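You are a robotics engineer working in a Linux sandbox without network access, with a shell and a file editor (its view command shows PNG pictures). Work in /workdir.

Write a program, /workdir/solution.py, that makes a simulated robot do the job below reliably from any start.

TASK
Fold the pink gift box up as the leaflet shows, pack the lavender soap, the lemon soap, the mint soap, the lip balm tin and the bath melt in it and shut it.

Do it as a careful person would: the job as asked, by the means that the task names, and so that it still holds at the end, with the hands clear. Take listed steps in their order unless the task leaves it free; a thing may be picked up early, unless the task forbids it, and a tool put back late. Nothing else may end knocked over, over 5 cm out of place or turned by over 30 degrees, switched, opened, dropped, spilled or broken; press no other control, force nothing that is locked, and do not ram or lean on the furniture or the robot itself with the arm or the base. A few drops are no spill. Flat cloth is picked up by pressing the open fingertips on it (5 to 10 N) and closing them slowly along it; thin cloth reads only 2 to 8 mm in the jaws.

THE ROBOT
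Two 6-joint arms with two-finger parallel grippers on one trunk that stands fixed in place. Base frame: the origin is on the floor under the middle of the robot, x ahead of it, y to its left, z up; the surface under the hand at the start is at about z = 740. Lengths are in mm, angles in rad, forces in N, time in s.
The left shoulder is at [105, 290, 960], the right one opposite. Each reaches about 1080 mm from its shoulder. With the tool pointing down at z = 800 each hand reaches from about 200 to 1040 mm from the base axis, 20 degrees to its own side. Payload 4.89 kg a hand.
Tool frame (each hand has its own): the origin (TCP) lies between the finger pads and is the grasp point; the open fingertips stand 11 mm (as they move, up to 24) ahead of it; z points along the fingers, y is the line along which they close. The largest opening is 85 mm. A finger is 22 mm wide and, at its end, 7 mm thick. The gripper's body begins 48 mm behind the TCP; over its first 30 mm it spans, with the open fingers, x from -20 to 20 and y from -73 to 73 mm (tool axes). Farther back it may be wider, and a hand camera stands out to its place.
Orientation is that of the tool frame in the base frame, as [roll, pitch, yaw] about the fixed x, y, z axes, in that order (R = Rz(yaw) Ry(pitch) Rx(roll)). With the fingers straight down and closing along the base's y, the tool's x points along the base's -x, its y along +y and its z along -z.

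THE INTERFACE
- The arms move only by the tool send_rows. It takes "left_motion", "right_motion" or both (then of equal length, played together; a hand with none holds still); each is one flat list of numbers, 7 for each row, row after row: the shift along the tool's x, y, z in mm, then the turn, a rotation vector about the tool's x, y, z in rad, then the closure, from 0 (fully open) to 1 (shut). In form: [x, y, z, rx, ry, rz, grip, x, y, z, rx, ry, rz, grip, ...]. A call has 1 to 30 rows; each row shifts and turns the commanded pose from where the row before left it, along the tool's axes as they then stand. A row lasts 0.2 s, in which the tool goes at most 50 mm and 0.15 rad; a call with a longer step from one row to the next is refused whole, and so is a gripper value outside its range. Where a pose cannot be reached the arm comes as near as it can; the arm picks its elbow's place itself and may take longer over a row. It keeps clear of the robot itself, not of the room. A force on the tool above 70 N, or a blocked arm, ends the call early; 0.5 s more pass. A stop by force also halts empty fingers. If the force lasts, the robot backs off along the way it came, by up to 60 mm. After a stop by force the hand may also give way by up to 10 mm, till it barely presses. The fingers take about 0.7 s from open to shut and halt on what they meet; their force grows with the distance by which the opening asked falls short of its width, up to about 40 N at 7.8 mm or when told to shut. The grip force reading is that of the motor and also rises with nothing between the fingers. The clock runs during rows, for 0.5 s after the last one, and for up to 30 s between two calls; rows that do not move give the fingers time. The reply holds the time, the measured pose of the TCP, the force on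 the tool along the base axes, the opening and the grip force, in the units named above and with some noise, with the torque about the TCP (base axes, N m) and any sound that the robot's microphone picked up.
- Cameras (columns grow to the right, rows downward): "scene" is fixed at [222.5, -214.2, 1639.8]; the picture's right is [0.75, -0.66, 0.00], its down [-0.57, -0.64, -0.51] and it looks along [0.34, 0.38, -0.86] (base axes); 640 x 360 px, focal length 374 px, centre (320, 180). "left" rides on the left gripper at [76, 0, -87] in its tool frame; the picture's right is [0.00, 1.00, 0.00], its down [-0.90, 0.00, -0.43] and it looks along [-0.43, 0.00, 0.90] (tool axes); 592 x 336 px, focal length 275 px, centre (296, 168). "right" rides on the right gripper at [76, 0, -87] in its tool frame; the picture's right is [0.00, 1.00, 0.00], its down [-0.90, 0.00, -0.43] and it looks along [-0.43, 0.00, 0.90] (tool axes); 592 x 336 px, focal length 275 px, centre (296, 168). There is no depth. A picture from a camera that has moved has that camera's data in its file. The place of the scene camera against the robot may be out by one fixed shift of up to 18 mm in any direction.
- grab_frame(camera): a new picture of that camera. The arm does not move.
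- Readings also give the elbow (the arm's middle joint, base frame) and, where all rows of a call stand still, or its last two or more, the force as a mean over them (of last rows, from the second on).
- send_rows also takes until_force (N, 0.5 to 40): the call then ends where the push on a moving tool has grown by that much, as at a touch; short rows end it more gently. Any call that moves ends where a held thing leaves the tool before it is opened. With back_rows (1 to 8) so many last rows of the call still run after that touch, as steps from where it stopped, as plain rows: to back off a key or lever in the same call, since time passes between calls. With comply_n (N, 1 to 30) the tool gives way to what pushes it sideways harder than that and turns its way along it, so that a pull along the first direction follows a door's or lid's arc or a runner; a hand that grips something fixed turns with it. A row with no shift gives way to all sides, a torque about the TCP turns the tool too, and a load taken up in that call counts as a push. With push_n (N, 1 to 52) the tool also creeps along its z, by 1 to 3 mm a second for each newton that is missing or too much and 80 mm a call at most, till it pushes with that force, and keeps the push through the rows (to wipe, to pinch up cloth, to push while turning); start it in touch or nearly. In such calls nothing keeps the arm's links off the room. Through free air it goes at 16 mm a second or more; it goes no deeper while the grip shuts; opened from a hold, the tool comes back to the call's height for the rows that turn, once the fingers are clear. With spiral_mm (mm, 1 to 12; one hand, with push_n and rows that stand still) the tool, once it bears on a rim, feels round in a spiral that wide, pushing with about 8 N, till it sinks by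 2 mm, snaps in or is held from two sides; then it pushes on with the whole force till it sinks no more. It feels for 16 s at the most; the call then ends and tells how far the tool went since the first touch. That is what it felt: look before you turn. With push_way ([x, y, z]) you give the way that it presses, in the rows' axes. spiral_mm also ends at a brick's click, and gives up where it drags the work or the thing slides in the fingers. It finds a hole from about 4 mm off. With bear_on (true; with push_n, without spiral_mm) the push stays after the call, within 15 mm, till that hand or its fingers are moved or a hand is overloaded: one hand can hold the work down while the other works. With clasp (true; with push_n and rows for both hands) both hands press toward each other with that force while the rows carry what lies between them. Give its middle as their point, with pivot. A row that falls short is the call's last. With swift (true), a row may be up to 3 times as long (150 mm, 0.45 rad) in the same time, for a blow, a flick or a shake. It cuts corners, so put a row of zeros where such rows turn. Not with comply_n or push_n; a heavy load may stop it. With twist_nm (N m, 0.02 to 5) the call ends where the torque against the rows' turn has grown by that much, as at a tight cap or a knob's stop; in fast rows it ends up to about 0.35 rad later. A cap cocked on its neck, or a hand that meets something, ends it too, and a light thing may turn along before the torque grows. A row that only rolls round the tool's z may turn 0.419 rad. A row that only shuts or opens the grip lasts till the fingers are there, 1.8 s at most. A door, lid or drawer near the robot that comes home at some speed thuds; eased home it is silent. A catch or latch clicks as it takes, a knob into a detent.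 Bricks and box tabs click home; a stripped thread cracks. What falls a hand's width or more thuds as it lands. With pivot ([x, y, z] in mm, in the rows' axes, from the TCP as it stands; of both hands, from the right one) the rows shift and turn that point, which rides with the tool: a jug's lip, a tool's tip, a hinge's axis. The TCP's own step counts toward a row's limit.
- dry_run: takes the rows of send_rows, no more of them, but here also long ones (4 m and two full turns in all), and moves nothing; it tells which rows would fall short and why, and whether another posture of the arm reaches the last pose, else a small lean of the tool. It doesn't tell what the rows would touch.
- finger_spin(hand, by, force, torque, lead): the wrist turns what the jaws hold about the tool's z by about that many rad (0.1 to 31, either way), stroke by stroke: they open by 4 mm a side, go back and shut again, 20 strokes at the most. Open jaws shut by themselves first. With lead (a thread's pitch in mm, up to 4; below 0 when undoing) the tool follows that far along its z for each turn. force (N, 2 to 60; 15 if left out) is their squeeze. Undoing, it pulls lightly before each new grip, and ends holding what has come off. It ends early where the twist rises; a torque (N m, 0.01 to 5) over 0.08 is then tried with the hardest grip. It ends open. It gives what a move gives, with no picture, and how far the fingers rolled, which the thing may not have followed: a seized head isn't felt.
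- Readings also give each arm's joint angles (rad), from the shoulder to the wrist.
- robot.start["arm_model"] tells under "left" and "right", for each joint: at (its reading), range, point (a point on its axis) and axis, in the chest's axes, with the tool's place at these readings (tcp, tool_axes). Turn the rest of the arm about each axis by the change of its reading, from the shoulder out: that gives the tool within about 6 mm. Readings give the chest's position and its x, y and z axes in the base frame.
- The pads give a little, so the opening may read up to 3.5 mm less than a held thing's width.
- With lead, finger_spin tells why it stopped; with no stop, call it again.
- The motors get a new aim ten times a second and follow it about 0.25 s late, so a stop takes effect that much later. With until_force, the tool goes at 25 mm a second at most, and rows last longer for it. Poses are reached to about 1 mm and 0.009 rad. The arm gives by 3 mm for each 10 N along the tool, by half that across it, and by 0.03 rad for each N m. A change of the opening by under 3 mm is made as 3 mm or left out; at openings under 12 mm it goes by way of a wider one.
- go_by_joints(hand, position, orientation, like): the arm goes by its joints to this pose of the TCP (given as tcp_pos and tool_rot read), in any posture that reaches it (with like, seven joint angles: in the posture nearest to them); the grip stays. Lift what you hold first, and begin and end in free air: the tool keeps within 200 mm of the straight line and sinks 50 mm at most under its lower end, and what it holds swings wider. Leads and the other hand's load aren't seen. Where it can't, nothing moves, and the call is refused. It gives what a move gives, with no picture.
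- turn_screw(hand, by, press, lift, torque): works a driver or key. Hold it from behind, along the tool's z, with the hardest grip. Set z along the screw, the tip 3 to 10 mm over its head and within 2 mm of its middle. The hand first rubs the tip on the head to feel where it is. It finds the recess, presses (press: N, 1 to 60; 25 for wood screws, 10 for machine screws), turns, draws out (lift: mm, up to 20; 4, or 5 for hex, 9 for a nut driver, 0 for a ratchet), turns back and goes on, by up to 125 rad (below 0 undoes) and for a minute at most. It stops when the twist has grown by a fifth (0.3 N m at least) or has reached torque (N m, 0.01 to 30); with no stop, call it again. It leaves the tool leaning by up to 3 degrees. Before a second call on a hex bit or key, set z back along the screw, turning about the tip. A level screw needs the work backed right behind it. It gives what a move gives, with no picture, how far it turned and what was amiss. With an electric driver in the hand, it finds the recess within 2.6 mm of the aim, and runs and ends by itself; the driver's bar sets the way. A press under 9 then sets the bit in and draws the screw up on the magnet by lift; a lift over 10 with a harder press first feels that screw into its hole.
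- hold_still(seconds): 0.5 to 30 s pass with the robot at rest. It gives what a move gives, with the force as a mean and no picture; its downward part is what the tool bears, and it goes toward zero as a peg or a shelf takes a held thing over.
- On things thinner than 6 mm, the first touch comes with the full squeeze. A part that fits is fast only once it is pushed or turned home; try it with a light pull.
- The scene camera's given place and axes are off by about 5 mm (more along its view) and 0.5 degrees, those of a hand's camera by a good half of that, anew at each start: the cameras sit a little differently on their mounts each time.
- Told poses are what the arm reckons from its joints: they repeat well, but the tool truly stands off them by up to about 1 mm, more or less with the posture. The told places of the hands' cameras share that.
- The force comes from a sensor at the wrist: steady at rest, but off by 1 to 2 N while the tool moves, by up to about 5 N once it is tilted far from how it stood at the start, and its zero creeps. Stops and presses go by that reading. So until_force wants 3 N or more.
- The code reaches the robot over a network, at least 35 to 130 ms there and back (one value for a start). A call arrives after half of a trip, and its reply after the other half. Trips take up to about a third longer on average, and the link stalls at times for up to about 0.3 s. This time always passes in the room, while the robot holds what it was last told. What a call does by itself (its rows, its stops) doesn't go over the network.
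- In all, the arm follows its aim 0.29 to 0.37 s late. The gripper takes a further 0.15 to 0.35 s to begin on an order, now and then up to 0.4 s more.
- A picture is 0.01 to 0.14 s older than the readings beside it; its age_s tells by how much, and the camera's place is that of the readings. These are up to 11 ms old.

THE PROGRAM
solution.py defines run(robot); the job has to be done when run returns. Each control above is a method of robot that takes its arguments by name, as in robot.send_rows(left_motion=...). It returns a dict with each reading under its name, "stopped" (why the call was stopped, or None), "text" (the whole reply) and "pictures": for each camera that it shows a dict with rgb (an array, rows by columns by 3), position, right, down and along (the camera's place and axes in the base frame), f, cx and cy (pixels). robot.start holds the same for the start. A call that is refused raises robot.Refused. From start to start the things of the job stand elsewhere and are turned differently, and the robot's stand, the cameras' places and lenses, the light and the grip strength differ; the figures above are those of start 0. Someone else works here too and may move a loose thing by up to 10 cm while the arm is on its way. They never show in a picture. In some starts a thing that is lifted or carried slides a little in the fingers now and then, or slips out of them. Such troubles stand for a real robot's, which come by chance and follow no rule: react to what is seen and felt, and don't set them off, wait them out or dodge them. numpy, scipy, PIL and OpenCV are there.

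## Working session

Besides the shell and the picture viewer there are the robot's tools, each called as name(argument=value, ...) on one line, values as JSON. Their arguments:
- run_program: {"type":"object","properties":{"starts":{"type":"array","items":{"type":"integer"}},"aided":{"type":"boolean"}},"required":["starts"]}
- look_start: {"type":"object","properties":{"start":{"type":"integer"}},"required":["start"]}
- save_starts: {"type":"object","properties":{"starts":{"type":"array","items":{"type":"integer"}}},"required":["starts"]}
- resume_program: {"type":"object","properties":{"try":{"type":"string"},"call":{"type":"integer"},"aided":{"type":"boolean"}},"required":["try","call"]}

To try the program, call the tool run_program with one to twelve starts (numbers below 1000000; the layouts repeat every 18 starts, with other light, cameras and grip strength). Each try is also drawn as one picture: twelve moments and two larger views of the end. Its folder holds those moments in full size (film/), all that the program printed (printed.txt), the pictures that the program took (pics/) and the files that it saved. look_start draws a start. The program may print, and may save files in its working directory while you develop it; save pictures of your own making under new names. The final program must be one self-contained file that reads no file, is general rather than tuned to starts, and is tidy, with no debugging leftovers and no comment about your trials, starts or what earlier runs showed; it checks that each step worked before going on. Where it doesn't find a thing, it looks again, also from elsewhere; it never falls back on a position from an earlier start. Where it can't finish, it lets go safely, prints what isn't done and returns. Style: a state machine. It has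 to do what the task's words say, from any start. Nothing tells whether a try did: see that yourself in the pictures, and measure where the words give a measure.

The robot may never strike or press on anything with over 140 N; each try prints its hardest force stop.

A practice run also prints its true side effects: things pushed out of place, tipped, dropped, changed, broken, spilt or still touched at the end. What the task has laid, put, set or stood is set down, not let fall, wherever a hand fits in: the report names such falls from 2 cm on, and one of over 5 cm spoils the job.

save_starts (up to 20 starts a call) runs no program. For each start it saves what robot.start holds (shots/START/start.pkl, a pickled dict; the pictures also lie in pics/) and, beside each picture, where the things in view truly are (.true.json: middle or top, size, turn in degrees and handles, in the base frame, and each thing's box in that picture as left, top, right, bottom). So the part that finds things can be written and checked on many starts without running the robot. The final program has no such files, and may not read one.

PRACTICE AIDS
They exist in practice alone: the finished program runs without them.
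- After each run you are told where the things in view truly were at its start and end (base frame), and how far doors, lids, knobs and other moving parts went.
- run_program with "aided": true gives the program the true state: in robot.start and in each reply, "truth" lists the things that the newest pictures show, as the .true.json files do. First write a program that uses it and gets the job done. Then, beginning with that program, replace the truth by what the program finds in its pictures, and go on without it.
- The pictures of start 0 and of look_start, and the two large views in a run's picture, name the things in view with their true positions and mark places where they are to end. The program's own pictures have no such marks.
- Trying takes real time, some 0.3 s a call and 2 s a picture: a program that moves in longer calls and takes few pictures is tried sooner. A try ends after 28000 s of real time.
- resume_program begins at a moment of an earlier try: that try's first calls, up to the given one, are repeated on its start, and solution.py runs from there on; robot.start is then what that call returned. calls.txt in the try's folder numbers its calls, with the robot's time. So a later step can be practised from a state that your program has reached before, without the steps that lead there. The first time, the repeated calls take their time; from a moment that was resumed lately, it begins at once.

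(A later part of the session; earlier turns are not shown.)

View /workdir/v/a.png

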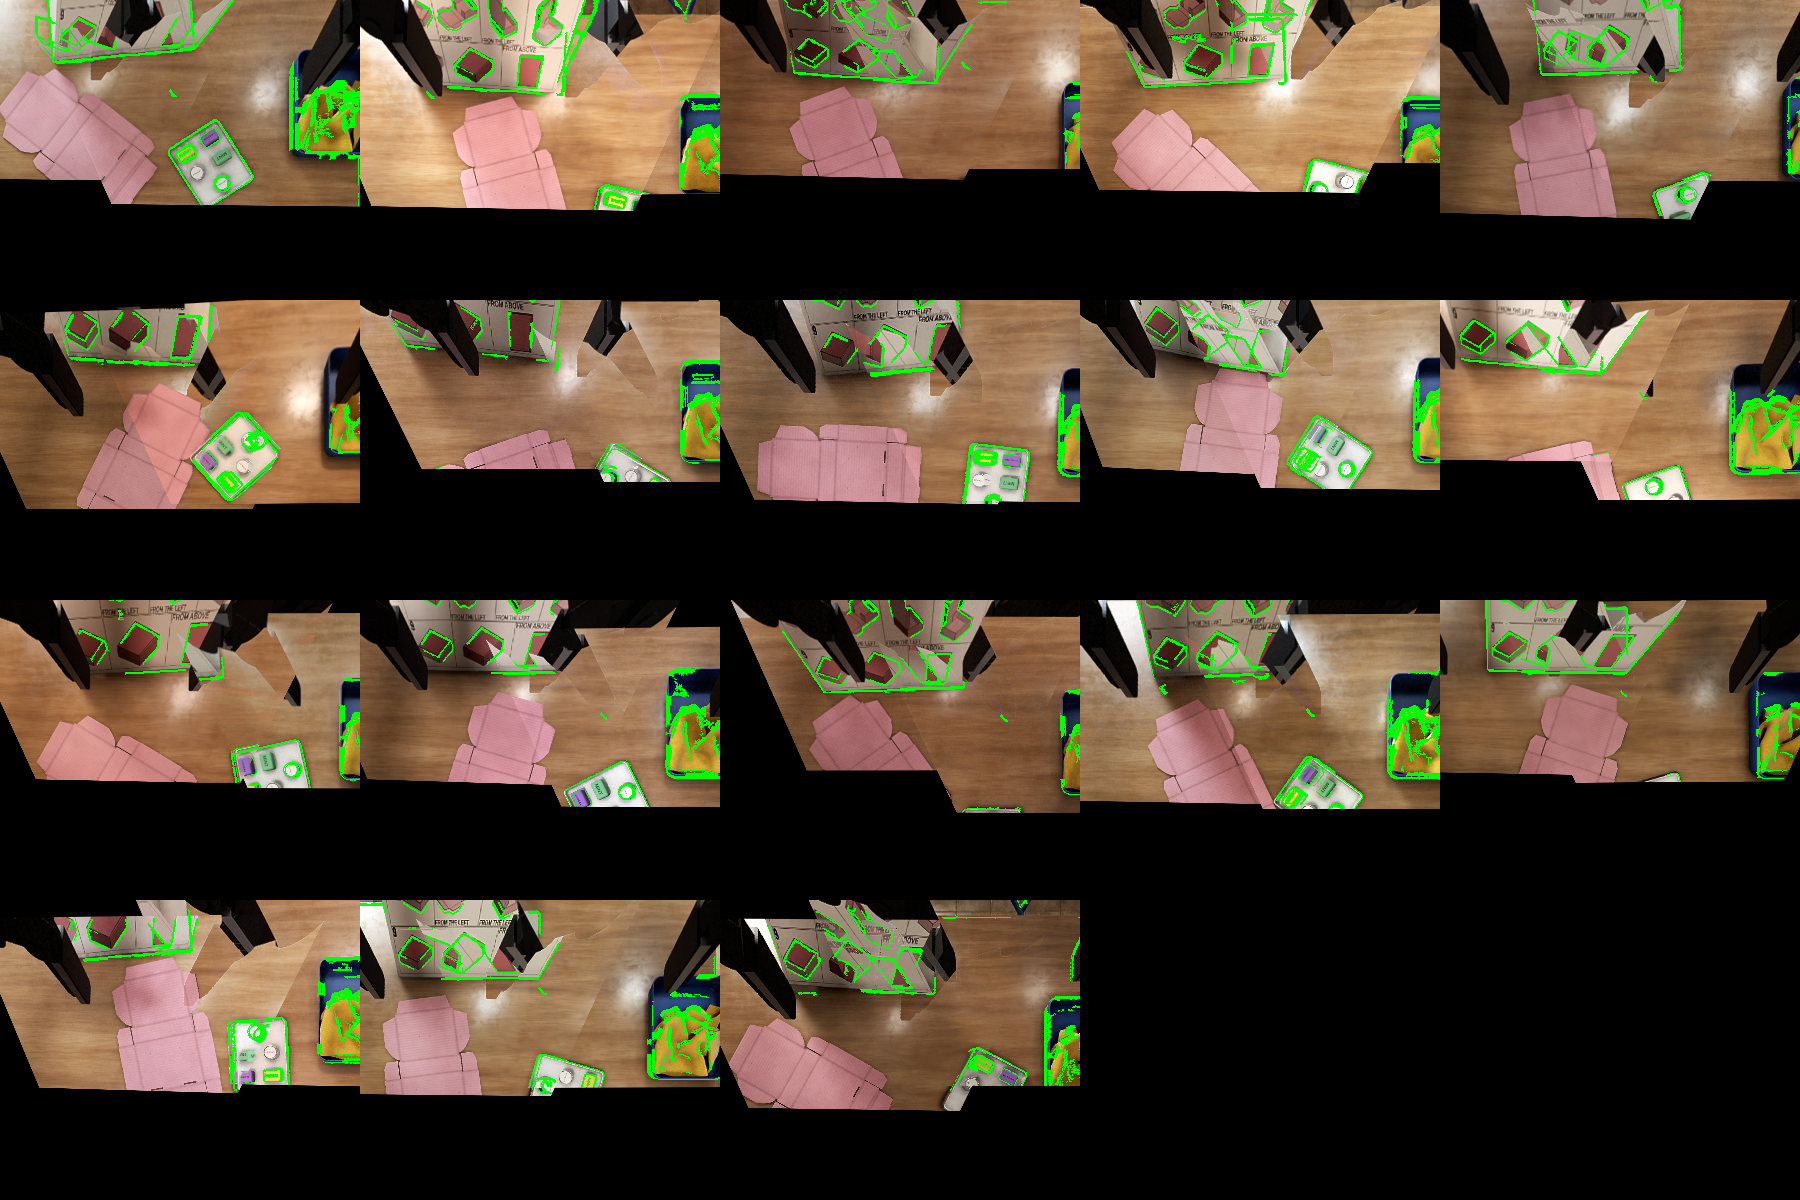

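```bash
cd /workdir && ls && ls src runs && cat lib2.py
```

```text
e1.py
e2.py
e3.py
e4.py
e5.py
e6.py
e7.py
lay.py
lib0.py
lib1.py
lib2.py
mont.py
pics
runs
shots
solution.py
src
st.py
start0
t1.py
v
vis.py
runs:
002_start3
003_start3
004_start4
005_start4
006_start4
007_start4
008_start4
009_start4
010_start4
011_start4
012_start4
013_start4
014_start4
015_start4
016_start2
017_start12
017_start2
017_start4
018_start12
018_start2
018_start20
019_start2
019_start20
019_start38
020_start2
020_start20
020_start38
021_start2
021_start20
021_start38
022_start2
023_start2
024_start2
025_start2

src:
a_model.py
b_sight.py
import numpy as np, cv2, pickle, time
T0=time.time()
import os,sys,builtins,traceback
START=int(os.getcwd().split('start')[-1].split('_')[0]) if 'start' in os.getcwd() else 0
def print(*a):
    with open('log.txt','a') as f: builtins.print(*a,file=f)
from scipy.spatial.transform import Rotation as Rot
np.set_printoptions(precision=1,suppress=True,linewidth=200)
rad=np.radians; deg=np.degrees
def sin(a): return np.sin(rad(a))
def cos(a): return np.cos(rad(a))
def V(*a): return np.array(a,float)
def Rz(a): return Rot.from_euler('z',a,degrees=True).as_matrix()
UP=V(0,0,1); DOWN=np.diag([1.,-1,-1])
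def att(spin,lean):
    return Rot.from_rotvec(rad(V(-lean[1],lean[0],0))).as_matrix()@Rz(spin)@DOWN
def unatt(R,low):
    b=-R[:,2]; s=np.hypot(b[0],b[1]); lean=b[:2]/max(s,1e-9)*deg(np.arctan2(s,b[2]))
    x=(att(0,lean)@DOWN).T@R[:,0]
    return (deg(np.arctan2(x[1],x[0]))-low)%360+low,lean
def truth(r):
    return {t['name'].replace('pink gift box ',''):t for t in r.get('truth',[])}
LOW={'left':-8,'right':48}
OTHER={'left':'right','right':'left'}
TIP=(0,0,24)
def W(p=None,spin=None,lean=None,grip=None): return (p,spin,lean,grip)
class H:
    def __init__(s,robot):
        s.r=robot; s.last=robot.start; s.verbose=True; s.T={}; s.heard=[]
        s.g={h:(1. if s.last[h+'_width']<3 else max(0,1-s.last[h+'_width']/85)) for h in('left','right')}
        s.cmd={h:s.meas(h) for h in s.g}
        for h in s.g:
            F=np.array(s.last[h+'_ft_force'])
            if np.linalg.norm(F)>6: s.cmd[h]=(s.cmd[h][0]-F/V(4,4,3),s.cmd[h][1])
        s.o=np.zeros(3); s.B=np.eye(3); s.yaw=0; s.n=0
    def setbox(s,c=None,yaw=None):
        if c is None:
            t=truth(s.last)['pink gift box']; c=t['centre']; yaw=t['yaw']
        s.o=np.array([c[0],c[1],740.]); s.B=Rz(yaw); s.yaw=yaw
    def setlid(s):
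        t=truth(s.last)['lid']; a=t['axis']; yaw=deg(np.arctan2(a[1],a[0]))
        s.setbox(np.array(t['centre'])-Rz(yaw)@V(0,195.9,0),yaw)
    def now(s,k): return truth(s.last).get(k,{}).get('now',np.nan)
    def meas(s,h):
        return np.array(s.last[h+'_tcp_pos'],float),Rot.from_euler('xyz',s.last[h+'_tool_rot']).as_matrix()
    def pt(s,h,off=TIP):
        p,R=s.meas(h); return s.B.T@(p+R@off-s.o)
    def F(s,h): return s.B.T@s.last[h+'_ft_force']
    def path(s,h,wps,off,step,rstep):
        p,R=s.cmd[h]; g=s.g[h]; off=np.asarray(off,float); out=[]
        q=s.B.T@(p+R@off-s.o); sp,le=unatt(s.B.T@R,LOW[h]-s.yaw)
        for q1,sp1,le1,g1 in wps:
            q1=q if q1 is None else V(*q1); sp1=sp if sp1 is None else (sp1-LOW[h]+s.yaw)%360+LOW[h]-s.yaw
            le1=le if le1 is None else V(*le1); g=g if g1 is None else g1
            turn=rad(abs(sp1-sp)+np.linalg.norm(le1-le))
            n=max(1,int(np.ceil(max(np.linalg.norm(q1-q)/step,turn/rstep,(np.linalg.norm(q1-q)+turn*np.linalg.norm(off))/48))))
            for t in np.arange(1,n+1)/n:
                Rn=s.B@att(sp+(sp1-sp)*t,le+(le1-le)*t); out.append((s.o+s.B@(q+(q1-q)*t)-Rn@off,Rn,g))
            q,sp,le=q1,sp1,le1
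        return out
    def play(s,paths,tag='',free=False,off=TIP,**kw):
        n=max(map(len,paths.values())); rows={}
        for h,P in paths.items():
            P=P+[P[-1]]*(n-len(P)); p,R=s.cmd[h]; rows[h]=[]
            for pn,Rn,g in P:
                rows[h].append([*(R.T@(pn-p)),*Rot.from_matrix(R.T@Rn).as_rotvec(),g]); p,R=pn,Rn
        for i in range(0,n,30):
            s.last=s.r.send_rows(**{h+'_motion':[float(x) for r in rows[h][i:i+30] for x in r] for h in rows},**kw); s.n+=1
            s.heard+=[l for l in s.last['text'].split('\n') if 'click' in l]
            if s.last['stopped']: break
        for h,P in paths.items():
            p,R,s.g[h]=P[-1]; m=s.meas(h)
            if s.last['stopped'] or 'push_n' in kw: s.cmd[h]=(m[0],R if np.allclose(R,s.cmd[h][1],atol=1e-6) else m[1])
            else: s.cmd[h]=(m[0] if free else p,R)
            s.log(h,p,R,off,tag)
        if s.last['stopped'] and 'changed by as much' not in s.last['stopped'] and 'held thing' not in s.last['stopped']: raise RuntimeError(s.last['stopped'])
        return s.last
    def go(s,h,wps,off=TIP,step=45,rstep=.14,**kw):
        return s.play({h:s.path(h,wps,off,step,rstep)},off=off,**kw)
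    def both(s,L,R,off=TIP,step=45,rstep=.14,**kw):
        return s.play({'left':s.path('left',L,off,step,rstep),'right':s.path('right',R,off,step,rstep)},off=off,**kw)
    def log(s,h,p,R,off,tag):
        m=s.meas(h)
        extra=[l for l in s.last['text'].split('\n') if not l.startswith(('time_s','left_','right_','chest','truth','left joints','right joints'))]
        extra=['TOUCH' if 'changed by as much' in e else e[:200] for e in extra]
        f=lambda v:'('+' '.join('%.1f'%x for x in v)+')'
        g=lambda v:'('+' '.join('%.0f'%x for x in v)+')'
        if tag!='' or [e for e in extra if e!='TOUCH' and 'push' not in e]:
            print('#%d %.0fs'%(s.n,s.last['time_s']),tag,h[0],f(s.pt(h,off)),'F'+f(s.F(h)),'O'+g(s.F(OTHER[h])),*(['w%.1f/%.0f'%(s.last[h+'_width'],s.last[h+'_finger_force'])] if s.g[h]<1 else []),s.ang(),*extra)
    def ang(s):
        T=truth(s.last); b=T.get('pink gift box'); o=[]
        for k,v in T.items():
            if 'now' in v and abs(v['now']-s.T.get(k,0))>.9:
                o.append(''.join(w[0] for w in k.split())+('d' if k=='lid' else '')+'=%.0f'%v['now']); s.T[k]=v['now']
        if b:
            t=' B%d,%d,%d/%d/%d'%(*b['centre'],b['yaw'],b['tilt'])
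            if t!=s.T.get('B'): o.append(t); s.T['B']=t
        return ' '.join(o)
    def pic(s,c):
        r=s.r.grab_frame(camera=c); s.n+=1; s.last={**s.last,**r}; print('#%d'%s.n,'pic',c,s.ang()); return r

TOE=(-11,0,24); HEEL=(11,0,24)
def polar(r,az): return V(r*cos(az),r*sin(az))
def hold(h,hand,u,v,az,n=45,tilt=30,high=80):
    h.go(hand,[W((u,v,high),az,polar(tilt,az),1),W((u,v,6))],off=HEEL,free=True)
    h.go(hand,[W((u,v,4)),W((u,v,2)),W((u,v,0)),W((u,v,3-n/5)),W((u,v,3-n/3)),W()],off=HEEL)
    firm(h,hand,n)
def firm(h,hand,n):
    p,R=h.cmd[hand]; d=(h.last[hand+'_ft_force']-UP*n)/V(4,4,3)
    h.play({hand:[(p+d,R,1)]},off=HEEL,tag='hold')
def away(h,hand,az,d=120,z=130):
    q=h.pt(hand); h.go(hand,[W((q[0],q[1],85)),W((q[0]+d*cos(az),q[1]+d*sin(az),z))],free=True)
def pry(h,hand,hinge,az,r,N=28,top=50,flip=False,ramp=0,high=80):
    o=HEEL if flip else TOE; e=V(cos(az),sin(az),0); c=V(*hinge,0)
    h.go(hand,[W(c+e*(r+7)+UP*high,az+180*flip,(0,0),1),W(c+e*(r+6)+UP*3)],off=o,free=True)
    h.go(hand,[W(c+e*(r+5)-UP*.8),W(c+e*(r-3)-UP*.8),W()],off=o,step=2,tag='edge')
    q=h.pt(hand,o)
    c=c+e*((q-c)@e-r)+UP*(q[2]-.3); i=N/3
    arc=lambda a,i:W(c+(r-i)*(e*cos(a)+UP*sin(a)))
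    ii=lambda a:i if a>=ramp else 3+(i-3)*a/ramp
    h.go(hand,[arc(0,ii(0)),W()]+[arc(a,ii(a)) for a in list(range(2,20,2))+list(range(20,top+1,4))],off=o,tag='pry')
    h.go(hand,[arc(top*.8,i),arc(top*.6,i),arc(top*.45,0),arc(top*.4,-8),W(c+e*(r+8)+UP*6)],off=o,tag='rel')
    return c+UP*1.8,e
def fold(h,hand,c,e,r,A,o=TOE,wait=0,first=True):
    at=lambda a,r:W(c+r*(e*cos(a)+UP*sin(a))+1.5*(e*sin(a)-UP*cos(a)))
    rise=[W(c+(r-4)*(e*cos(a)+UP*sin(a))-UP*10) for a in (18,26,34,44,56)] if first else []
    q=r-12
    h.go(hand,rise+[at(a,q) for a in np.linspace(75,A,9)]+[W()]*(1+int(wait*5)),off=o,tag='A%d'%A)
    h.go(hand,[at(a,q) for a in np.linspace(A,60,6)[1:]],off=o,tag='rel')
EAR=[165]
def ear(h,hand,su,sv,r=42,z=9):
    A=EAR[0]
    c=V(91.5*su,73.2*sv,z)
    def at(a,gap=0):
        d=V(-su*sin(a),sv*cos(a),0); n=V(su*cos(a),sv*sin(a),0)
        return W(c+d*r+n*(1.5+gap+11*abs(n[0])+12*abs(n[1])))
    p=at(-52,4)[0]
    h.go(hand,[W((p[0],p[1],70),90-90*su,(0,0),1),W(p)]+[at(a) for a in np.linspace(-30,A,12)]+[W()]*3,tag='ear')
    p=at(68)[0]
    h.go(hand,[at(A-30),at(A-60),at(68),W((p[0],p[1],65))],tag='rel')
def chain(t1,t2,t3,s,off=1.5):
    d=lambda a:V(0,-cos(a),sin(a)); a=t1+t2+t3
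    return V(0,-76.5,1.5)+48.2*d(t1)+6.7*d(t1+t2)+s*d(a)+off*d(a-90)
def run(robot):
    h=H(robot); h.setbox()
    try: main(h)
    except Exception: print(traceback.format_exc().split('\n')[-2][:150])
```

```bash
cd /workdir && cat st.py
```

```text
def walls(h,A=170,wait=4):
    hold(h,'right',25,0,0)
    c,e=pry(h,'left',(-91.5,0),180,48.2)
    fold(h,'left',c,e,48.2,A,wait=wait)
    h.both([W(c+e*25+UP*80),W((-25,0,80),180,polar(30,180))],[W((14,0,80)),W((160,0,80),0,(0,0))],off=TOE,free=True); h.setbox()
    hold(h,'left',-25,0,180)
    c,e=pry(h,'right',(91.5,0),0,48.2)
    fold(h,'right',c,e,48.2,A,wait=wait)
    h.go('right',[W(c+e*25+UP*70)],off=TOE); h.setbox()
    ear(h,'right',1,-1); ear(h,'right',1,1)
    h.both([W((-25,0,80)),W((-140,80,80),180,(0,0))],[W((60,60,80)),W((25,0,80),0,polar(30,0))],free=True)
    h.setbox(); hold(h,'right',25,0,0)
    ear(h,'left',-1,1); ear(h,'left',-1,-1)
    h.both([W((-80,-100,90)),W((-60,0,90),110,polar(30,110))],[W((25,0,90)),W((100,-190,90),270,(0,0))],free=True); h.setbox()
def raise_front(h,top=68,iw=40):
    hold(h,'left',0,20,110)
    c,e=pry(h,'right',(0,-128),270,49,N=25,top=top,ramp=16)
    h.go('right',[W((0,-180,6),None,(0,-25)),W((0,-165,8)),W((0,-152,18))],off=TOE,step=8,tag='toe')
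    h.go('right',[W(chain(t,10,iw,20)) for t in range(20,81,10)]+[W()],off=TOE,tag='up')
    h.go('right',[W(chain(55,10,iw,20)),W((0,-150,60)),W((0,-180,70))],off=TOE,tag='rel')
def clicked(h):
    n=len(h.heard); h.heard=[]; return n
def tuck(h,s=34,U=30):
    o=lambda w:(0,-w/2,19+(60-w)/12); w=60; X=V(U,0,0)
    h.setbox()
    h.both([W((0,20,8)),W((0,50,8)),W((0,50,4)),W((0,50,2)),W((0,50,0)),W((0,50,-7))],[W((U,-200,70),360,(0,-10),1-w/85)],off=HEEL)
    h.go('right',[W((U,-160,62))],off=o(w),free=True)
    h.go('right',[W(X+chain(45,5,30,s-4,8)),W(X+chain(65,10,35,s-2,8)),W(X+chain(88,15,40,s,6)),W(X+chain(88,20,55,s,3)),W(X+chain(88,25,70,s)),W()],off=o(w),step=7,tag='roll2')
    w=44
    h.go('right',[W((U,-39,50),None,None,1-w/85),W(),W(),W((U,-40,36)),W()],off=o(w),step=5,tag='down')
    for w,z in ((33,26),(22,18),(13,20)):
        h.go('right',[W((U,-78.5+max(w,10)/2,z),None,(0,0),1-w/85),W(),W()],off=(0,0,23),step=4,tag='w%d'%w)
    h.go('left',[W((0,50,90)),W((-45,-20,90),180,(-35,0)),W((-45,-72,75))],off=HEEL,free=True,tag='over')
    h.go('right',[W((U,-73.3,22),None,None,1-8/85)]+[W()]*4,tag='w8')
    h.go('left',[W((-45,-72,58))],off=HEEL,step=6)
    for z in (50,46,42,38):
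        h.go('left',[W((-45,-72,z))],off=HEEL,step=2,tag='press')
        if h.heard: break
    if not h.heard: h.go('right',[W(None,None,None,1)]+[W()]*4,tag='w0')
    h.go('right',[W(None,None,None,.75),W(),W(),W()],tag='open')
    h.go('left',[W((-45,-72,75)),W((-100,-20,100))],off=HEEL,tag='off',free=True)
    h.go('right',[W((U,-73,90))],tag='up',free=True)
    h.pic('right')
def about(p,a,c=(76.5,1.5)):
    dv,dz=p[1]-c[0],p[2]-c[1]; return V(p[0],c[0]+dv*cos(a)+dz*sin(a),c[1]-dv*sin(a)+dz*cos(a))
def back(h):
    h.setbox()
    h.both([W((-130,0,100),200,(0,0)),W((-91.5,-10,90),270,(0,-10),1-30/85)],[W((130,-70,100),None,None,1),W((140,100,100),360,(30,0))],free=True)
    hold(h,'right',40,190,0,tilt=35)
    p=V(-91.5,-10,26)
    h.go('left',[W(p)],free=True)
    h.go('left',[W(None,None,None,1)]+[W()]*4,tag='pinch')
    for R in (range(10,51,10),range(60,91,10)):
        h.go('left',[W(about(p,a),None,(0,-10+a*8/9)) for a in R]+[W()],tag='tray')
    h.go('left',[W()]*20,tag='wait')
    h.go('left',[W(about(p,a),None,(0,-10+a*8/9)) for a in (80,70,60,52)]+[W(None,None,None,1-30/85),W(),W(),W()],tag='open')
    h.go('left',[W(about(p+UP*45,52)),W((-150,190,100),180,(0,0),1)],tag='out',free=True)
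def lidparts(h,wing=3,flap=9):
    h.setlid()
    c,e=pry(h,'left',(-87,205),180,39,N=32); fold(h,'left',c,e,39,180,wait=wing)
    h.go('left',[W(c+e*25+UP*70),W((-60,310,70),270)],off=TOE,free=True); h.setlid()
    c,e=pry(h,'left',(0,267.4),90,39.6,N=32,flip=True); fold(h,'left',c,e,39.6,182,wait=flap,o=HEEL)
    h.go('left',[W(c+e*25+UP*70),W((-100,290,80),200),W((-100,200,90),180,(-30,0))],off=HEEL,free=True); h.setlid()
    hold(h,'left',-25,195,180)
    h.go('right',[W((40,190,70)),W((140,205,80),0,(0,0))],free=True); h.setlid()
    c,e=pry(h,'right',(87,205),0,39,N=32); fold(h,'right',c,e,39,180,wait=wing)
    h.go('right',[W(c+e*25+UP*70),W((220,100,120))],off=TOE,tag='rest')
def down(h):
    h.setlid()
    p=V(-25,195,3)
    h.go('left',[W(p),W(p+UP*4),W()],off=HEEL,free=True,tag='lift')
    h.go('left',[W(about(p,-a)) for a in range(6,43,6)]+[W((-25,140,190))],off=HEEL,tag='down')
    p=V(-45,-73,52)
    h.go('left',[W((-45,-10,190),180,(-35,0)),W(about(p,48))],off=HEEL,free=True)
    h.go('left',[W(about(p,a)) for a in (44,40,35,30,25,20,15,10,6,3,1.5,0)]+[W(p-UP*2),W()],off=HEEL,tag='flat')
def pack(h):
    h.go('right',[W((300,-50,200),300,(0,0),.4)],free=True); h.pic('right'); h.pic('scene')
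    box=truth(h.last)['pink gift box']
    for name,w,(u,v),spin in (('lavender soap',34,(0,36),270),('lemon soap',34,(49,21),360),('mint soap',34,(-49,21),360),('lip balm tin',40,(33,-26),270),('bath melt',44,(-33,-26),270)):
        t=ITEMS[name]; h.setbox(box['centre'],box['yaw'])
        p=h.B.T@(V(*t['centre'])-h.o); sp=(t['yaw']-h.yaw-180)%180+180
        o=(0,0,21)
        h.go('right',[W((p[0],p[1],80),sp,(0,0),1-(w+11)/85),W((p[0],p[1],35))],off=o,free=True)
        h.go('right',[W((p[0],p[1],11)),W(None,None,None,1-(w-5)/85),W(),W(),W()],off=o,step=13,tag=name)
        h.go('right',[W((p[0],p[1],80)),W((u,v,80),spin),W((u,v,18)),W((u,v,14)),W((u,v,12)),W((u,v,10)),W()],off=o,tag='put')
        h.go('right',[W(None,None,None,1-(w+5)/85),W(),W(),W(),W((u,v,30)),W((u,v,80))],off=o,tag='rel')
        if name=='lavender soap': h.go('left',[W((-45,-73,90)),W((-200,0,160),180,(0,0))],off=HEEL,free=True,tag='away')
    h.go('right',[W((0,0,170))]); h.pic('right')
def lidpt(b,l,s,off=1.5):
    a=b+l; return V(0,76.5+48*cos(b)+s*cos(a)+off*sin(a),1.5+48*sin(b)+s*sin(a)-off*cos(a))
def shut(h):
    h.setbox(); b=39
    # left: spin 180, tool y = +v ; front finger on the -y side
    FI=(0,-42.5,11); FO=(0,-49.5,11); FL=(0,-61,-11); RE=(0,42.5,11)
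    e=lidpt(b,0,143)
    h.play({'left':h.path('left',[W((-150,e[1]+25,230),180,(0,10),0),W((0,e[1]+25,200)),W((0,e[1]+15,e[2]))],FL,45,.14),
            'right':h.path('right',[W((0,-74,100),270,(0,-35),1),W((0,-74,58))],HEEL,45,.14)},free=True)
    h.go('right',[W((0,-74,48)),W()],off=HEEL,step=2,tag='hold')
    h.go('left',[W(lidpt(x,3,143),None,(0,10+25*t)) for x,t in zip(np.linspace(b,88,8),np.linspace(0,1,8))]+[W()],off=FL,tag='b88')
    h.go('left',[W(lidpt(89,l,s),None,(0,39)) for l,s in ((14,116),(22,108),(30,100),(38,94),(46,91))]+[W()],off=FO,tag='l46')
    h.go('right',[W((0,-74,58)),W((0,-115,66)),W((0,-115,69),None,(0,-20))],off=HEEL,tag='leave',free=True)
    def lw(l):
        lam=deg(np.arccos(-(1.5-3.5*cos(l)+14.5*sin(l))/85))-l
        return W((0,80,35),None,(0,lam))
    h.go('left',[W((0,87,45),None,(0,39)),W((0,84,38)),lw(60),lw(64),W()],off=RE,step=6,tag='l64')
    h.go('right',[W((0,-88,76)),W((0,-75,71)),W()],off=TOE,step=4,tag='f1')
    h.go('right',[W((0,-62,68)),W()],off=TOE,step=3,tag='f2')
    for L,T in (((66,68,70),((-61.5,65),(-61,62),(-61,60))),((72,74,76,78),((-61,60),(-62,60),(-63,60),(-64.5,60)))):
        h.play({'left':h.path('left',[lw(l) for l in L]+[W()],RE,45,.14),'right':h.path('right',[W((0,*t)) for t in T]+[W()],TOE,45,.14)},off=TOE,tag='l%d'%L[-1])
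    h.go('right',[W((0,-80,64)),W((0,-130,110))],off=TOE,tag='out')
    for L in ((81,84,87),(89,91),(92.5,)): h.go('left',[lw(l) for l in L]+[W()],off=RE,tag='l%d'%L[-1])
    h.go('left',[W((0,84,40)),W((0,90,90)),W((-100,90,160),180,(0,0))]+[W()]*10,off=RE,tag='off')
    h.go('right',[W((0,-58,80),270,(0,0)),W((0,-58,58))],tag='over')
    for z in (51,48,44):
        h.go('right',[W((0,-58,z)),W()],step=2,tag='press')
        h.go('right',[W((0,-58,62)),W((0,-58,80)),W(),W()],step=6,tag='lift')
    h.go('right',[W((0,60,190),270,(0,0),0)]+[W()]*15,tag='end'); h.pic('right')
```

```bash
cd /workdir && cat src/a_model.py src/b_sight.py && cat t1.py
```

```text
"""Fold the pink gift box as its leaflet shows, pack five things in it and shut it.

Lengths are in mm and angles in degrees; heights count from the table top.  The box's own
frame has its origin under the middle of the base, u to its right and v toward its lid.
"""
import re
from collections import Counter, namedtuple
from enum import Enum

import cv2
import numpy as np
from scipy.spatial.transform import Rotation

TABLE_Z = 740.0
HANDS = ('left', 'right')
OTHER = {'left': 'right', 'right': 'left'}
SIGN = {'left': -1, 'right': 1, 'front': -1, 'back': 1}


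class Setback(Exception):
    """A step did not work out."""


def require(condition, what_is_wrong):
    if not condition:
        raise Setback(what_is_wrong)


# ---------------------------------------------------------------- geometry

def vec(*values):
    return np.array(values, float)


UP = vec(0, 0, 1)


def sin(angle):
    return np.sin(np.radians(angle))


def cos(angle):
    return np.cos(np.radians(angle))


def heading(angle):
    """The level unit vector at this angle."""
    return vec(cos(angle), sin(angle), 0)


def rotation(axis, angle):
    return Rotation.from_rotvec(np.radians(angle) * np.asarray(axis, float)).as_matrix()


class Frame:
    """A frame that lies on the table."""

    def __init__(self, x=0.0, y=0.0, yaw=0.0):
        self.origin, self.yaw, self.axes = vec(x, y, 0), yaw, rotation(UP, yaw)

    def outward(self, points):
        return self.origin + np.asarray(points, float) @ self.axes.T

    def inward(self, points):
        return (np.asarray(points, float) - self.origin) @ self.axes


# ---------------------------------------------------------------- the box and its contents

CARD = 3.0
HALF_WIDTH, HALF_DEPTH, WALL = 91.5, 76.5, 48.2
EAR_CREASE, WING_CREASE, FLAP_CREASE = 73.2, 87.0, 267.4
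WALL_TOP, LID_LENGTH, WING_DEPTH, FLAP_DEPTH = 6.7, 142.9, 39.0, 39.6

# A panel runs from its crease in the direction `way`; its outline starts and ends at the crease.
Panel = namedtuple('Panel', 'parent crease way outline cut')


def mirrored(*half):
    return list(half) + [(-u, v) for u, v in reversed(half)]


def blank_panels():
    """The panels of the flat blank, each after the one that it hangs on."""
    panels = {
        'front wall': Panel('base', (0, -76.5), 270, mirrored((90, -75), (90, -124.7)), False),
        'wall top': Panel('front wall', (0, -124.7), 270, mirrored((88, -123.2), (88, -131.4)), False),
        'inner wall': Panel('wall top', (0, -131.4), 270, mirrored(
            (85, -129.9), (83, -177), (65, -177), (64, -180), (33, -180), (32, -177)), True),
        'back wall': Panel('base', (0, 76.5), 90, mirrored((88, 75), (88, 124.5)), False),
        'lid': Panel('back wall', (0, 124.5), 90, mirrored((87, 123), (87, 267.4)), False),
        'flap': Panel('lid', (0, 267.4), 90, mirrored((80, 265.9), (80, 285), (68, 307)), True),
    }
    side = (90, -73.2), (139.7, -73.2), (139.7, 73.2), (90, 73.2)
    ear = (94, 71.7), (94, 131), (128, 131), (138, 112), (138, 71.7)
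    wing = (85.5, 130), (95, 131.5), (103, 137), (113, 147), (121, 160), (126, 173), (126, 245), (85.5, 260)
    for hand in HANDS:
        s, way = SIGN[hand], 90 - 90 * SIGN[hand]
        panels[f'{hand} side'] = Panel('base', (s * HALF_WIDTH, 0), way, [(s * u, v) for u, v in side], True)
        panels[f'{hand} wing'] = Panel('lid', (s * WING_CREASE, 0), way, [(s * u, v) for u, v in wing], True)
        for end in ('front', 'back'):
            t = SIGN[end]
            panels[f'{hand} {end} ear'] = Panel(
                f'{hand} side', (0, t * EAR_CREASE), 90 * t, [(s * u, t * v) for u, v in ear], True)
    return {'base': Panel(None, (0, HALF_DEPTH), 270, mirrored((91.5, 76.5), (91.5, -76.5)), False), **panels}


PANELS = blank_panels()

# `place` is in the box's frame and `spin` is the heading of the hand there; the places leave
# room for the fingers between the things and for the wings and the flap along the walls.
Thing = namedtuple('Thing', 'name width length place spin')
THINGS = (
    Thing('lavender soap', 34, 52, (0, 36), 270),
    Thing('lemon soap', 34, 52, (49, 21), 360),
    Thing('mint soap', 34, 52, (-49, 21), 360),
    Thing('lip balm tin', 40, 40, (33, -26), 270),
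    Thing('bath melt', 44, 44, (-33, -26), 270),
)
THING_FOOT, THING_TOP = 4.0, 22.0


def fold_up(shape):
    """The box's faces and upturned cut edges in its own frame, as (corners, normal, is_face).

    `shape` holds each panel's angle, and 'tipped': 1 where the box rests on its lid, else 0.
    """
    placed, parts = {None: (np.eye(3), np.zeros(3))}, []
    for name, panel in PANELS.items():
        angle = shape[name] if panel.parent else shape['tipped'] * shape['back wall']
        crease = vec(*panel.crease, CARD / 2)
        turn = rotation(heading(panel.way - 90), angle)
        axes, shift = placed[panel.parent]
        axes, shift = placed[name] = axes @ turn, shift + axes @ (crease - turn @ crease)
        corners = np.array([(u, v, CARD / 2) for u, v in panel.outline]) @ axes.T + shift
        half = axes[:, 2] * CARD / 2
        parts += [(corners + half, half, True), (corners - half, -half, True)]
        if panel.cut and abs(axes[2, 2]) < 0.8:
            for a, b in zip(corners, corners[1:]):
                out = np.cross(b - a, axes[:, 2]) / np.linalg.norm(b - a)
                out *= np.sign(out @ (a - corners.mean(0)))
                if out[2] > 0.5:
                    parts.append((np.array([a + half, b + half, b - half, a - half]), out, False))
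    return sorted(parts, key=lambda part: part[0][:, 2].mean())


# ---------------------------------------------------------------- seeing

MAP_ORIGIN, MAP_CELL, MAP_SHAPE = vec(150, -600), 3.0, (300, 500)


def blur(image, sigma):
    return cv2.GaussianBlur(image, (0, 0), sigma)


def grow(mask, radius):
    disc = cv2.getStructuringElement(cv2.MORPH_ELLIPSE, (2 * radius + 1, 2 * radius + 1))
    return cv2.dilate(mask.astype(np.uint8), disc) > 0


def gradient(image):
    """The change from one cell to the next, along rows and along columns."""
    return cv2.Sobel(image, cv2.CV_32F, 0, 1) / 8, cv2.Sobel(image, cv2.CV_32F, 1, 0) / 8


class View:
    """A picture from a hand's camera, with the colour measures that the finders use."""

    def __init__(self, hand, picture):
        self.hand = hand
        self.origin = np.array(picture['position'], float) - TABLE_Z * UP
        self.axes = np.array([picture[axis] for axis in ('right', 'down', 'along')], float)
        self.focus, self.centre = picture['f'], vec(picture['cx'], picture['cy'])
        rgb = blur(np.asarray(picture['rgb'])[..., :3].astype(np.float32), 0.7)
        red, green, blue = np.log(rgb + 8).transpose(2, 0, 1)
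        value = rgb.max(2)
        self.known = (~grow(value < 0.24 * np.percentile(value, 70), 2)).astype(np.float32)
        self.light, self.warmth = green, red - blue
        magenta = red + blue - 2 * green
        plain = magenta[(self.known > 0) & (magenta > -0.35) & (magenta < 0.2)]
        self.magenta = magenta - (np.median(plain) if plain.size else 0)
        self.pink = np.clip((self.magenta - 0.1) / 0.36, 0, 1)


class Sight:
    """Finds the box and the things.  `state` holds the box's pose and shape, and for each camera
    how it sits on its mount: a shift along and a turn about its three axes."""

    POSE = ('x', 'y', 'yaw')
    MOUNTS = tuple((hand, index) for hand in HANDS for index in range(6))

    def __init__(self):
        self.state = dict.fromkeys((*self.POSE, *PANELS, 'tipped', *self.MOUNTS), 0.0)

    def frame(self):
        return Frame(*(self.state[key] for key in self.POSE))

    def camera(self, view, state=None):
        mount = vec(*((state or self.state)[view.hand, index] for index in range(6)))
        return view.origin + mount[:3] @ view.axes, rotation(mount[3:], 1) @ view.axes

    def project(self, view, points, state=None):
        origin, axes = self.camera(view, state)
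        seen = (points - origin) @ axes.T
        return view.centre - 0.5 + view.focus * seen[..., :2] / np.maximum(seen[..., 2:], 20)

    def from_above(self, view, image, height, origin=MAP_ORIGIN, cell=MAP_CELL, shape=MAP_SHAPE):
        """`image` laid on a level plane, rows running along x and columns along y."""
        x, y = np.indices(shape) * cell + origin[:, None, None]
        pixels = self.project(view, np.dstack([x, y, np.full(shape, height)])).astype(np.float32)
        return cv2.remap(image, pixels[..., 0], pixels[..., 1], cv2.INTER_LINEAR)

    # The box: its model is drawn as a camera would see it and matched with the pink pixels.

    def draw(self, view, state, parts, fine=3):
        frame = Frame(*(state[key] for key in self.POSE))
        eye = frame.inward(self.camera(view, state)[0])
        parts = [part for part in parts if (eye - part[0][0]) @ part[1] > 0]
        pixels = self.project(view, frame.outward(np.vstack([part[0] for part in parts])), state)
        pixels = np.round(((pixels + 0.5) * fine - 0.5) * 16).astype(np.int32)
        canvas = np.zeros(np.array(view.pink.shape) * fine, np.uint8)
        for polygon, part in zip(np.split(pixels, np.cumsum([len(part[0]) for part in parts])), parts):
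            cv2.fillPoly(canvas, [polygon], 255 * part[2], shift=4)
        return cv2.resize(canvas, view.pink.shape[::-1], interpolation=cv2.INTER_AREA) / np.float32(255)

    def misfit(self, views, state, sigma):
        parts, thin = fold_up(state), max(1, int(sigma))
        return np.concatenate([
            blur((self.draw(view, state, parts) - view.pink) * view.known, sigma)[::thin, ::thin].ravel()
            for view in views]) * thin * sigma ** 0.5

    def refine(self, views, keys, sigmas):
        """Gauss-Newton steps on these parts of the state, one for each blur."""
        def scale(key):
            if key in self.MOUNTS:
                return (1.0, 3.0) if key[1] < 3 else (0.15, 0.3)
            return {'x': (1, 100), 'y': (1, 100), 'yaw': (0.3, 30)}.get(key, (1.0, 8.0))

        steps, spreads = np.array([scale(key) for key in keys], float).T
        start = vec(*(self.state[key] for key in keys))
        for sigma in sigmas:
            now = vec(*(self.state[key] for key in keys))
            misfit = self.misfit(views, self.state, sigma)
            slopes = np.array([
                (self.misfit(views, {**self.state, key: self.state[key] + step}, sigma) - misfit) / step
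                for key, step in zip(keys, steps * max(0.5, sigma / 3))], np.float32)
            now -= np.linalg.solve(slopes @ slopes.T + np.diag(spreads ** -2),
                                   slopes @ misfit + (now - start) / spreads ** 2)
            self.state.update(zip(keys, now))

    def choose(self, views, shapes):
        """Take on that one of these partial shapes which fits best."""
        costs = [np.square(self.misfit(views, {**self.state, **shape}, 1.5)).sum() for shape in shapes]
        self.state.update(shapes[int(np.argmin(costs))])

    def agreement(self, views):
        """How well the model's outline lies on the pink one: 1 at best, 0 by chance."""
        parts, right, count = [part for part in fold_up(self.state) if part[2]], 0, 0
        for view in views:
            inside = self.draw(view, self.state, parts) > 0.5
            band = grow(inside, 6) & grow(~inside, 6) & (view.known > 0)
            right += (inside == (view.pink > 0.5))[band].sum()
            count += band.sum()
        return 2 * right / count - 1 if count > 1500 else 0.0

    def search(self, views):
        """Look for the box's ground plan all over the table."""
        faces = [part[0] for part in fold_up(self.state) if part[2]]
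        seen = sum(self.from_above(view, (view.pink - 0.5) * view.known, CARD) for view in views)
        seen = cv2.copyMakeBorder(np.clip(seen, -0.5, 0.5), *[115] * 4, cv2.BORDER_CONSTANT)
        best = -np.inf
        for yaw in range(-225, 135, 4):
            plan = np.zeros((231, 231), np.uint8)
            for face in faces:
                cells = (face @ rotation(UP, yaw).T)[:, 1::-1] / MAP_CELL + 115
                cv2.fillPoly(plan, [np.round(cells).astype(np.int32)], 1)
            scores = cv2.matchTemplate(seen, 2 * plan.astype(np.float32) - grow(plan, 8), cv2.TM_CCORR)
            if scores.max() > best:
                best = scores.max()
                x, y = MAP_ORIGIN + MAP_CELL * np.array(np.unravel_index(scores.argmax(), scores.shape))
                self.state.update(x=x, y=y, yaw=yaw)

    def track(self, views, choices=()):
        """Fit the box's pose, and its shape among each of `choices`.  True where it fits."""
        loose = [key for key in PANELS if any(key in shapes[0] for shapes in choices)]
        self.refine(views, self.POSE, (8, 5, 3, 2))
        for shapes in choices:
            self.choose(views, shapes)
        self.refine(views, (*self.POSE, *loose), (3, 2, 1, 1))
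        return self.agreement(views) > 0.6

    def calibrate(self, views):
        """Fit the cameras' mounts to views of the box from several sides."""
        self.refine(views, self.POSE + self.MOUNTS, (5, 3, 2, 1, 1, 1))
        return self.agreement(views) > 0.7

    def room(self, views):
        """A map of the distance from anything that stands on the table, the box left aside."""
        edges = np.zeros(MAP_SHAPE, bool)
        for view in views:
            box = grow(self.draw(view, self.state, fold_up(self.state)) > 0.5, 5)
            clear = ~box & ~grow(view.known == 0, 4)
            sharp = (np.hypot(*gradient(view.warmth)) > 0.055) & clear
            _, labels, stats, _ = cv2.connectedComponentsWithStats(sharp.astype(np.uint8))
            sharp &= (stats[:, cv2.CC_STAT_AREA] > 60)[labels]
            edges |= self.from_above(view, sharp.astype(np.float32), 8.0) > 0.5
        edges[:int((325 - MAP_ORIGIN[0]) / MAP_CELL)] = False  # the table's own front edge
        return cv2.distanceTransform((~edges).astype(np.uint8), cv2.DIST_L2, 5) * MAP_CELL

    # The things.

    def find(self, view, thing, near, radius):
        """Where the thing lies within `radius` of `near`, as (x, y, yaw), or None."""
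        origin, shape = vec(*near[:2]) - radius - 40, (int(2 * radius) + 80,) * 2

        def above(image):
            return self.from_above(view, image, THING_TOP, origin, 1.0, shape)

        if thing.length == thing.width:
            found = self.find_round(thing, above(view.light), above(view.warmth), above(view.known))
            return None if found is None else vec(*(origin + found), 0)
        return self.find_soap(view, thing, above, origin)

    def find_soap(self, view, thing, above, origin):
        magenta, warmth = above(view.magenta), above(view.warmth)
        colour = {'lavender soap': (magenta > 0.35) & (warmth < 0.12),
                  'lemon soap': (magenta < -0.3) & (warmth > 0.65),
                  'mint soap': (magenta < -0.3) & (warmth < 0.65)}[thing.name]
        colour = cv2.morphologyEx((colour & (above(view.known) > 0.5)).astype(np.uint8), cv2.MORPH_OPEN, np.ones((5, 5)))
        eye = self.camera(view)[0]
        best, found = 0.3, None
        for contour in cv2.findContours(colour, cv2.RETR_EXTERNAL, cv2.CHAIN_APPROX_NONE)[0]:
            blob = contour[:, 0, ::-1] + origin
            if len(blob) < 80:
                continue
            # The blob takes in the side that faces the camera; the top face is what remains
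            # when the blob's corners are shifted by as much as the foot seems to be.
            middle = (blob.max(0) + blob.min(0)) / 2
            foot = (eye[:2] - middle) * (THING_TOP - THING_FOOT - 3) / (eye[2] - THING_FOOT)
            yaws = np.arange(0, 180, 1.0)
            along, across = np.array([cos(yaws), sin(yaws)]), np.array([-sin(yaws), cos(yaws)])
            length, width = (np.ptp(blob @ axis, axis=0) - abs(foot @ axis) for axis in (along, across))
            i = int(np.argmin(np.where(length > width, length * width, np.inf)))
            error = abs(length[i] / thing.length - 1) + abs(width[i] / thing.width - 1)
            if error < best:
                axes = np.array([along[:, i], across[:, i]])
                spans = blob @ axes.T
                best, found = error, vec(*((spans.max(0) + spans.min(0)) / 2 @ axes - foot / 2), yaws[i])
        return found

    @staticmethod
    def find_round(thing, light, warmth, known):
        """The cell in the middle of a white label with a darker rim, blue on the bath melt."""
        x, y = np.indices((51, 51), np.float32) - 25
        radius = np.hypot(x, y) + 1e-6
        label = 0.425 * thing.width

        def ring(at):
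            weights = np.exp(-0.5 * (radius - at) ** 2)
            return weights / weights.sum()

        dx, dy = gradient(light)
        weight = (known > 0.99) / (np.hypot(dx, dy) + 0.03).astype(np.float32)
        score = -sum(cv2.filter2D(change * weight, -1, ring(label) * axis / radius) for change, axis in ((dx, x), (dy, y)))
        bluer = cv2.filter2D(warmth, -1, ring(12) - ring(20.5)) > 0.3
        score = score * (bluer == (thing.name == 'bath melt'))
        if score.max() < 0.4:
            return None
        peak = (score > 0.9 * score.max()) & grow(score == score.max(), 3)
        return np.argwhere(peak).mean(0)

    def free_heading(self, view, thing, spot):
        """The heading of the hand at which the fingers find the most room beside a round thing."""
        light = self.from_above(view, view.light, THING_TOP - 8, spot[:2] - 70, 1.0, (141, 141))
        edges = np.minimum(np.hypot(*gradient(blur(light, 1))), 0.08) ** 2
        x, y = np.indices(edges.shape) - 70

        def crowding(angle):
            along, across = abs(x * cos(angle) + y * sin(angle)), abs(y * cos(angle) - x * sin(angle))
            beside = across - thing.width / 2
            return (edges * np.clip(26 - beside, 0, 8))[(along < 16) & (beside > 5)].sum()

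        return min(range(0, 180, 10), key=crowding)


import json,pickle,time,sys
exec(open('src/a_model.py').read()+open('src/b_sight.py').read())
ims=[]
for s in range(18):
    st=pickle.load(open(f'shots/{s}/start.pkl','rb'))
    T={}
    for c in ('scene','left','right'):
        for t in json.load(open(f'shots/{s}/pics/000_{c}.true.json'))['things']: T[t['name']]=t
    S=Sight(); V=[View(h,st['pictures'][h]) for h in HANDS]
    t0=time.time(); S.search(V); t1=time.time(); ok=S.track(V); t2=time.time(); a=S.agreement(V)
    b=T['pink gift box']; e=lambda:np.round([S.state['x']-b['centre'][0],S.state['y']-b['centre'][1],S.state['yaw']-b['yaw']],1)
    e0=e(); S.calibrate(V); t3=time.time(); R=S.room(V)
    o=[]
    for th in THINGS:
        if th.name in T:
            c=T[th.name]['centre']; f=S.find(V[1],th,c,200)
            o.append('-' if f is None else '(%.0f %.0f %.0f)'%(f[0]-c[0],f[1]-c[1],(f[2]-T[th.name]['yaw']+90)%180-90 if th.length!=th.width else 0))
        else: o.append('?')
    print(s,e0,'%.2f'%a,e(),'%.2f'%S.agreement(V),'t %.1f %.1f %.1f'%(t1-t0,t2-t1,t3-t2),*o)
    top=np.maximum(*[S.from_above(v,st['pictures'][v.hand]['rgb'],3.) for v in V]); top[R==0]=(0,255,0)
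    ims.append(top[::-1,::-1][:,100:460])
ims+=[ims[0]*0]*2
cv2.imwrite('v/a.png',np.vstack([np.hstack(ims[i:i+5]) for i in range(0,20,5)])[...,::-1])
```

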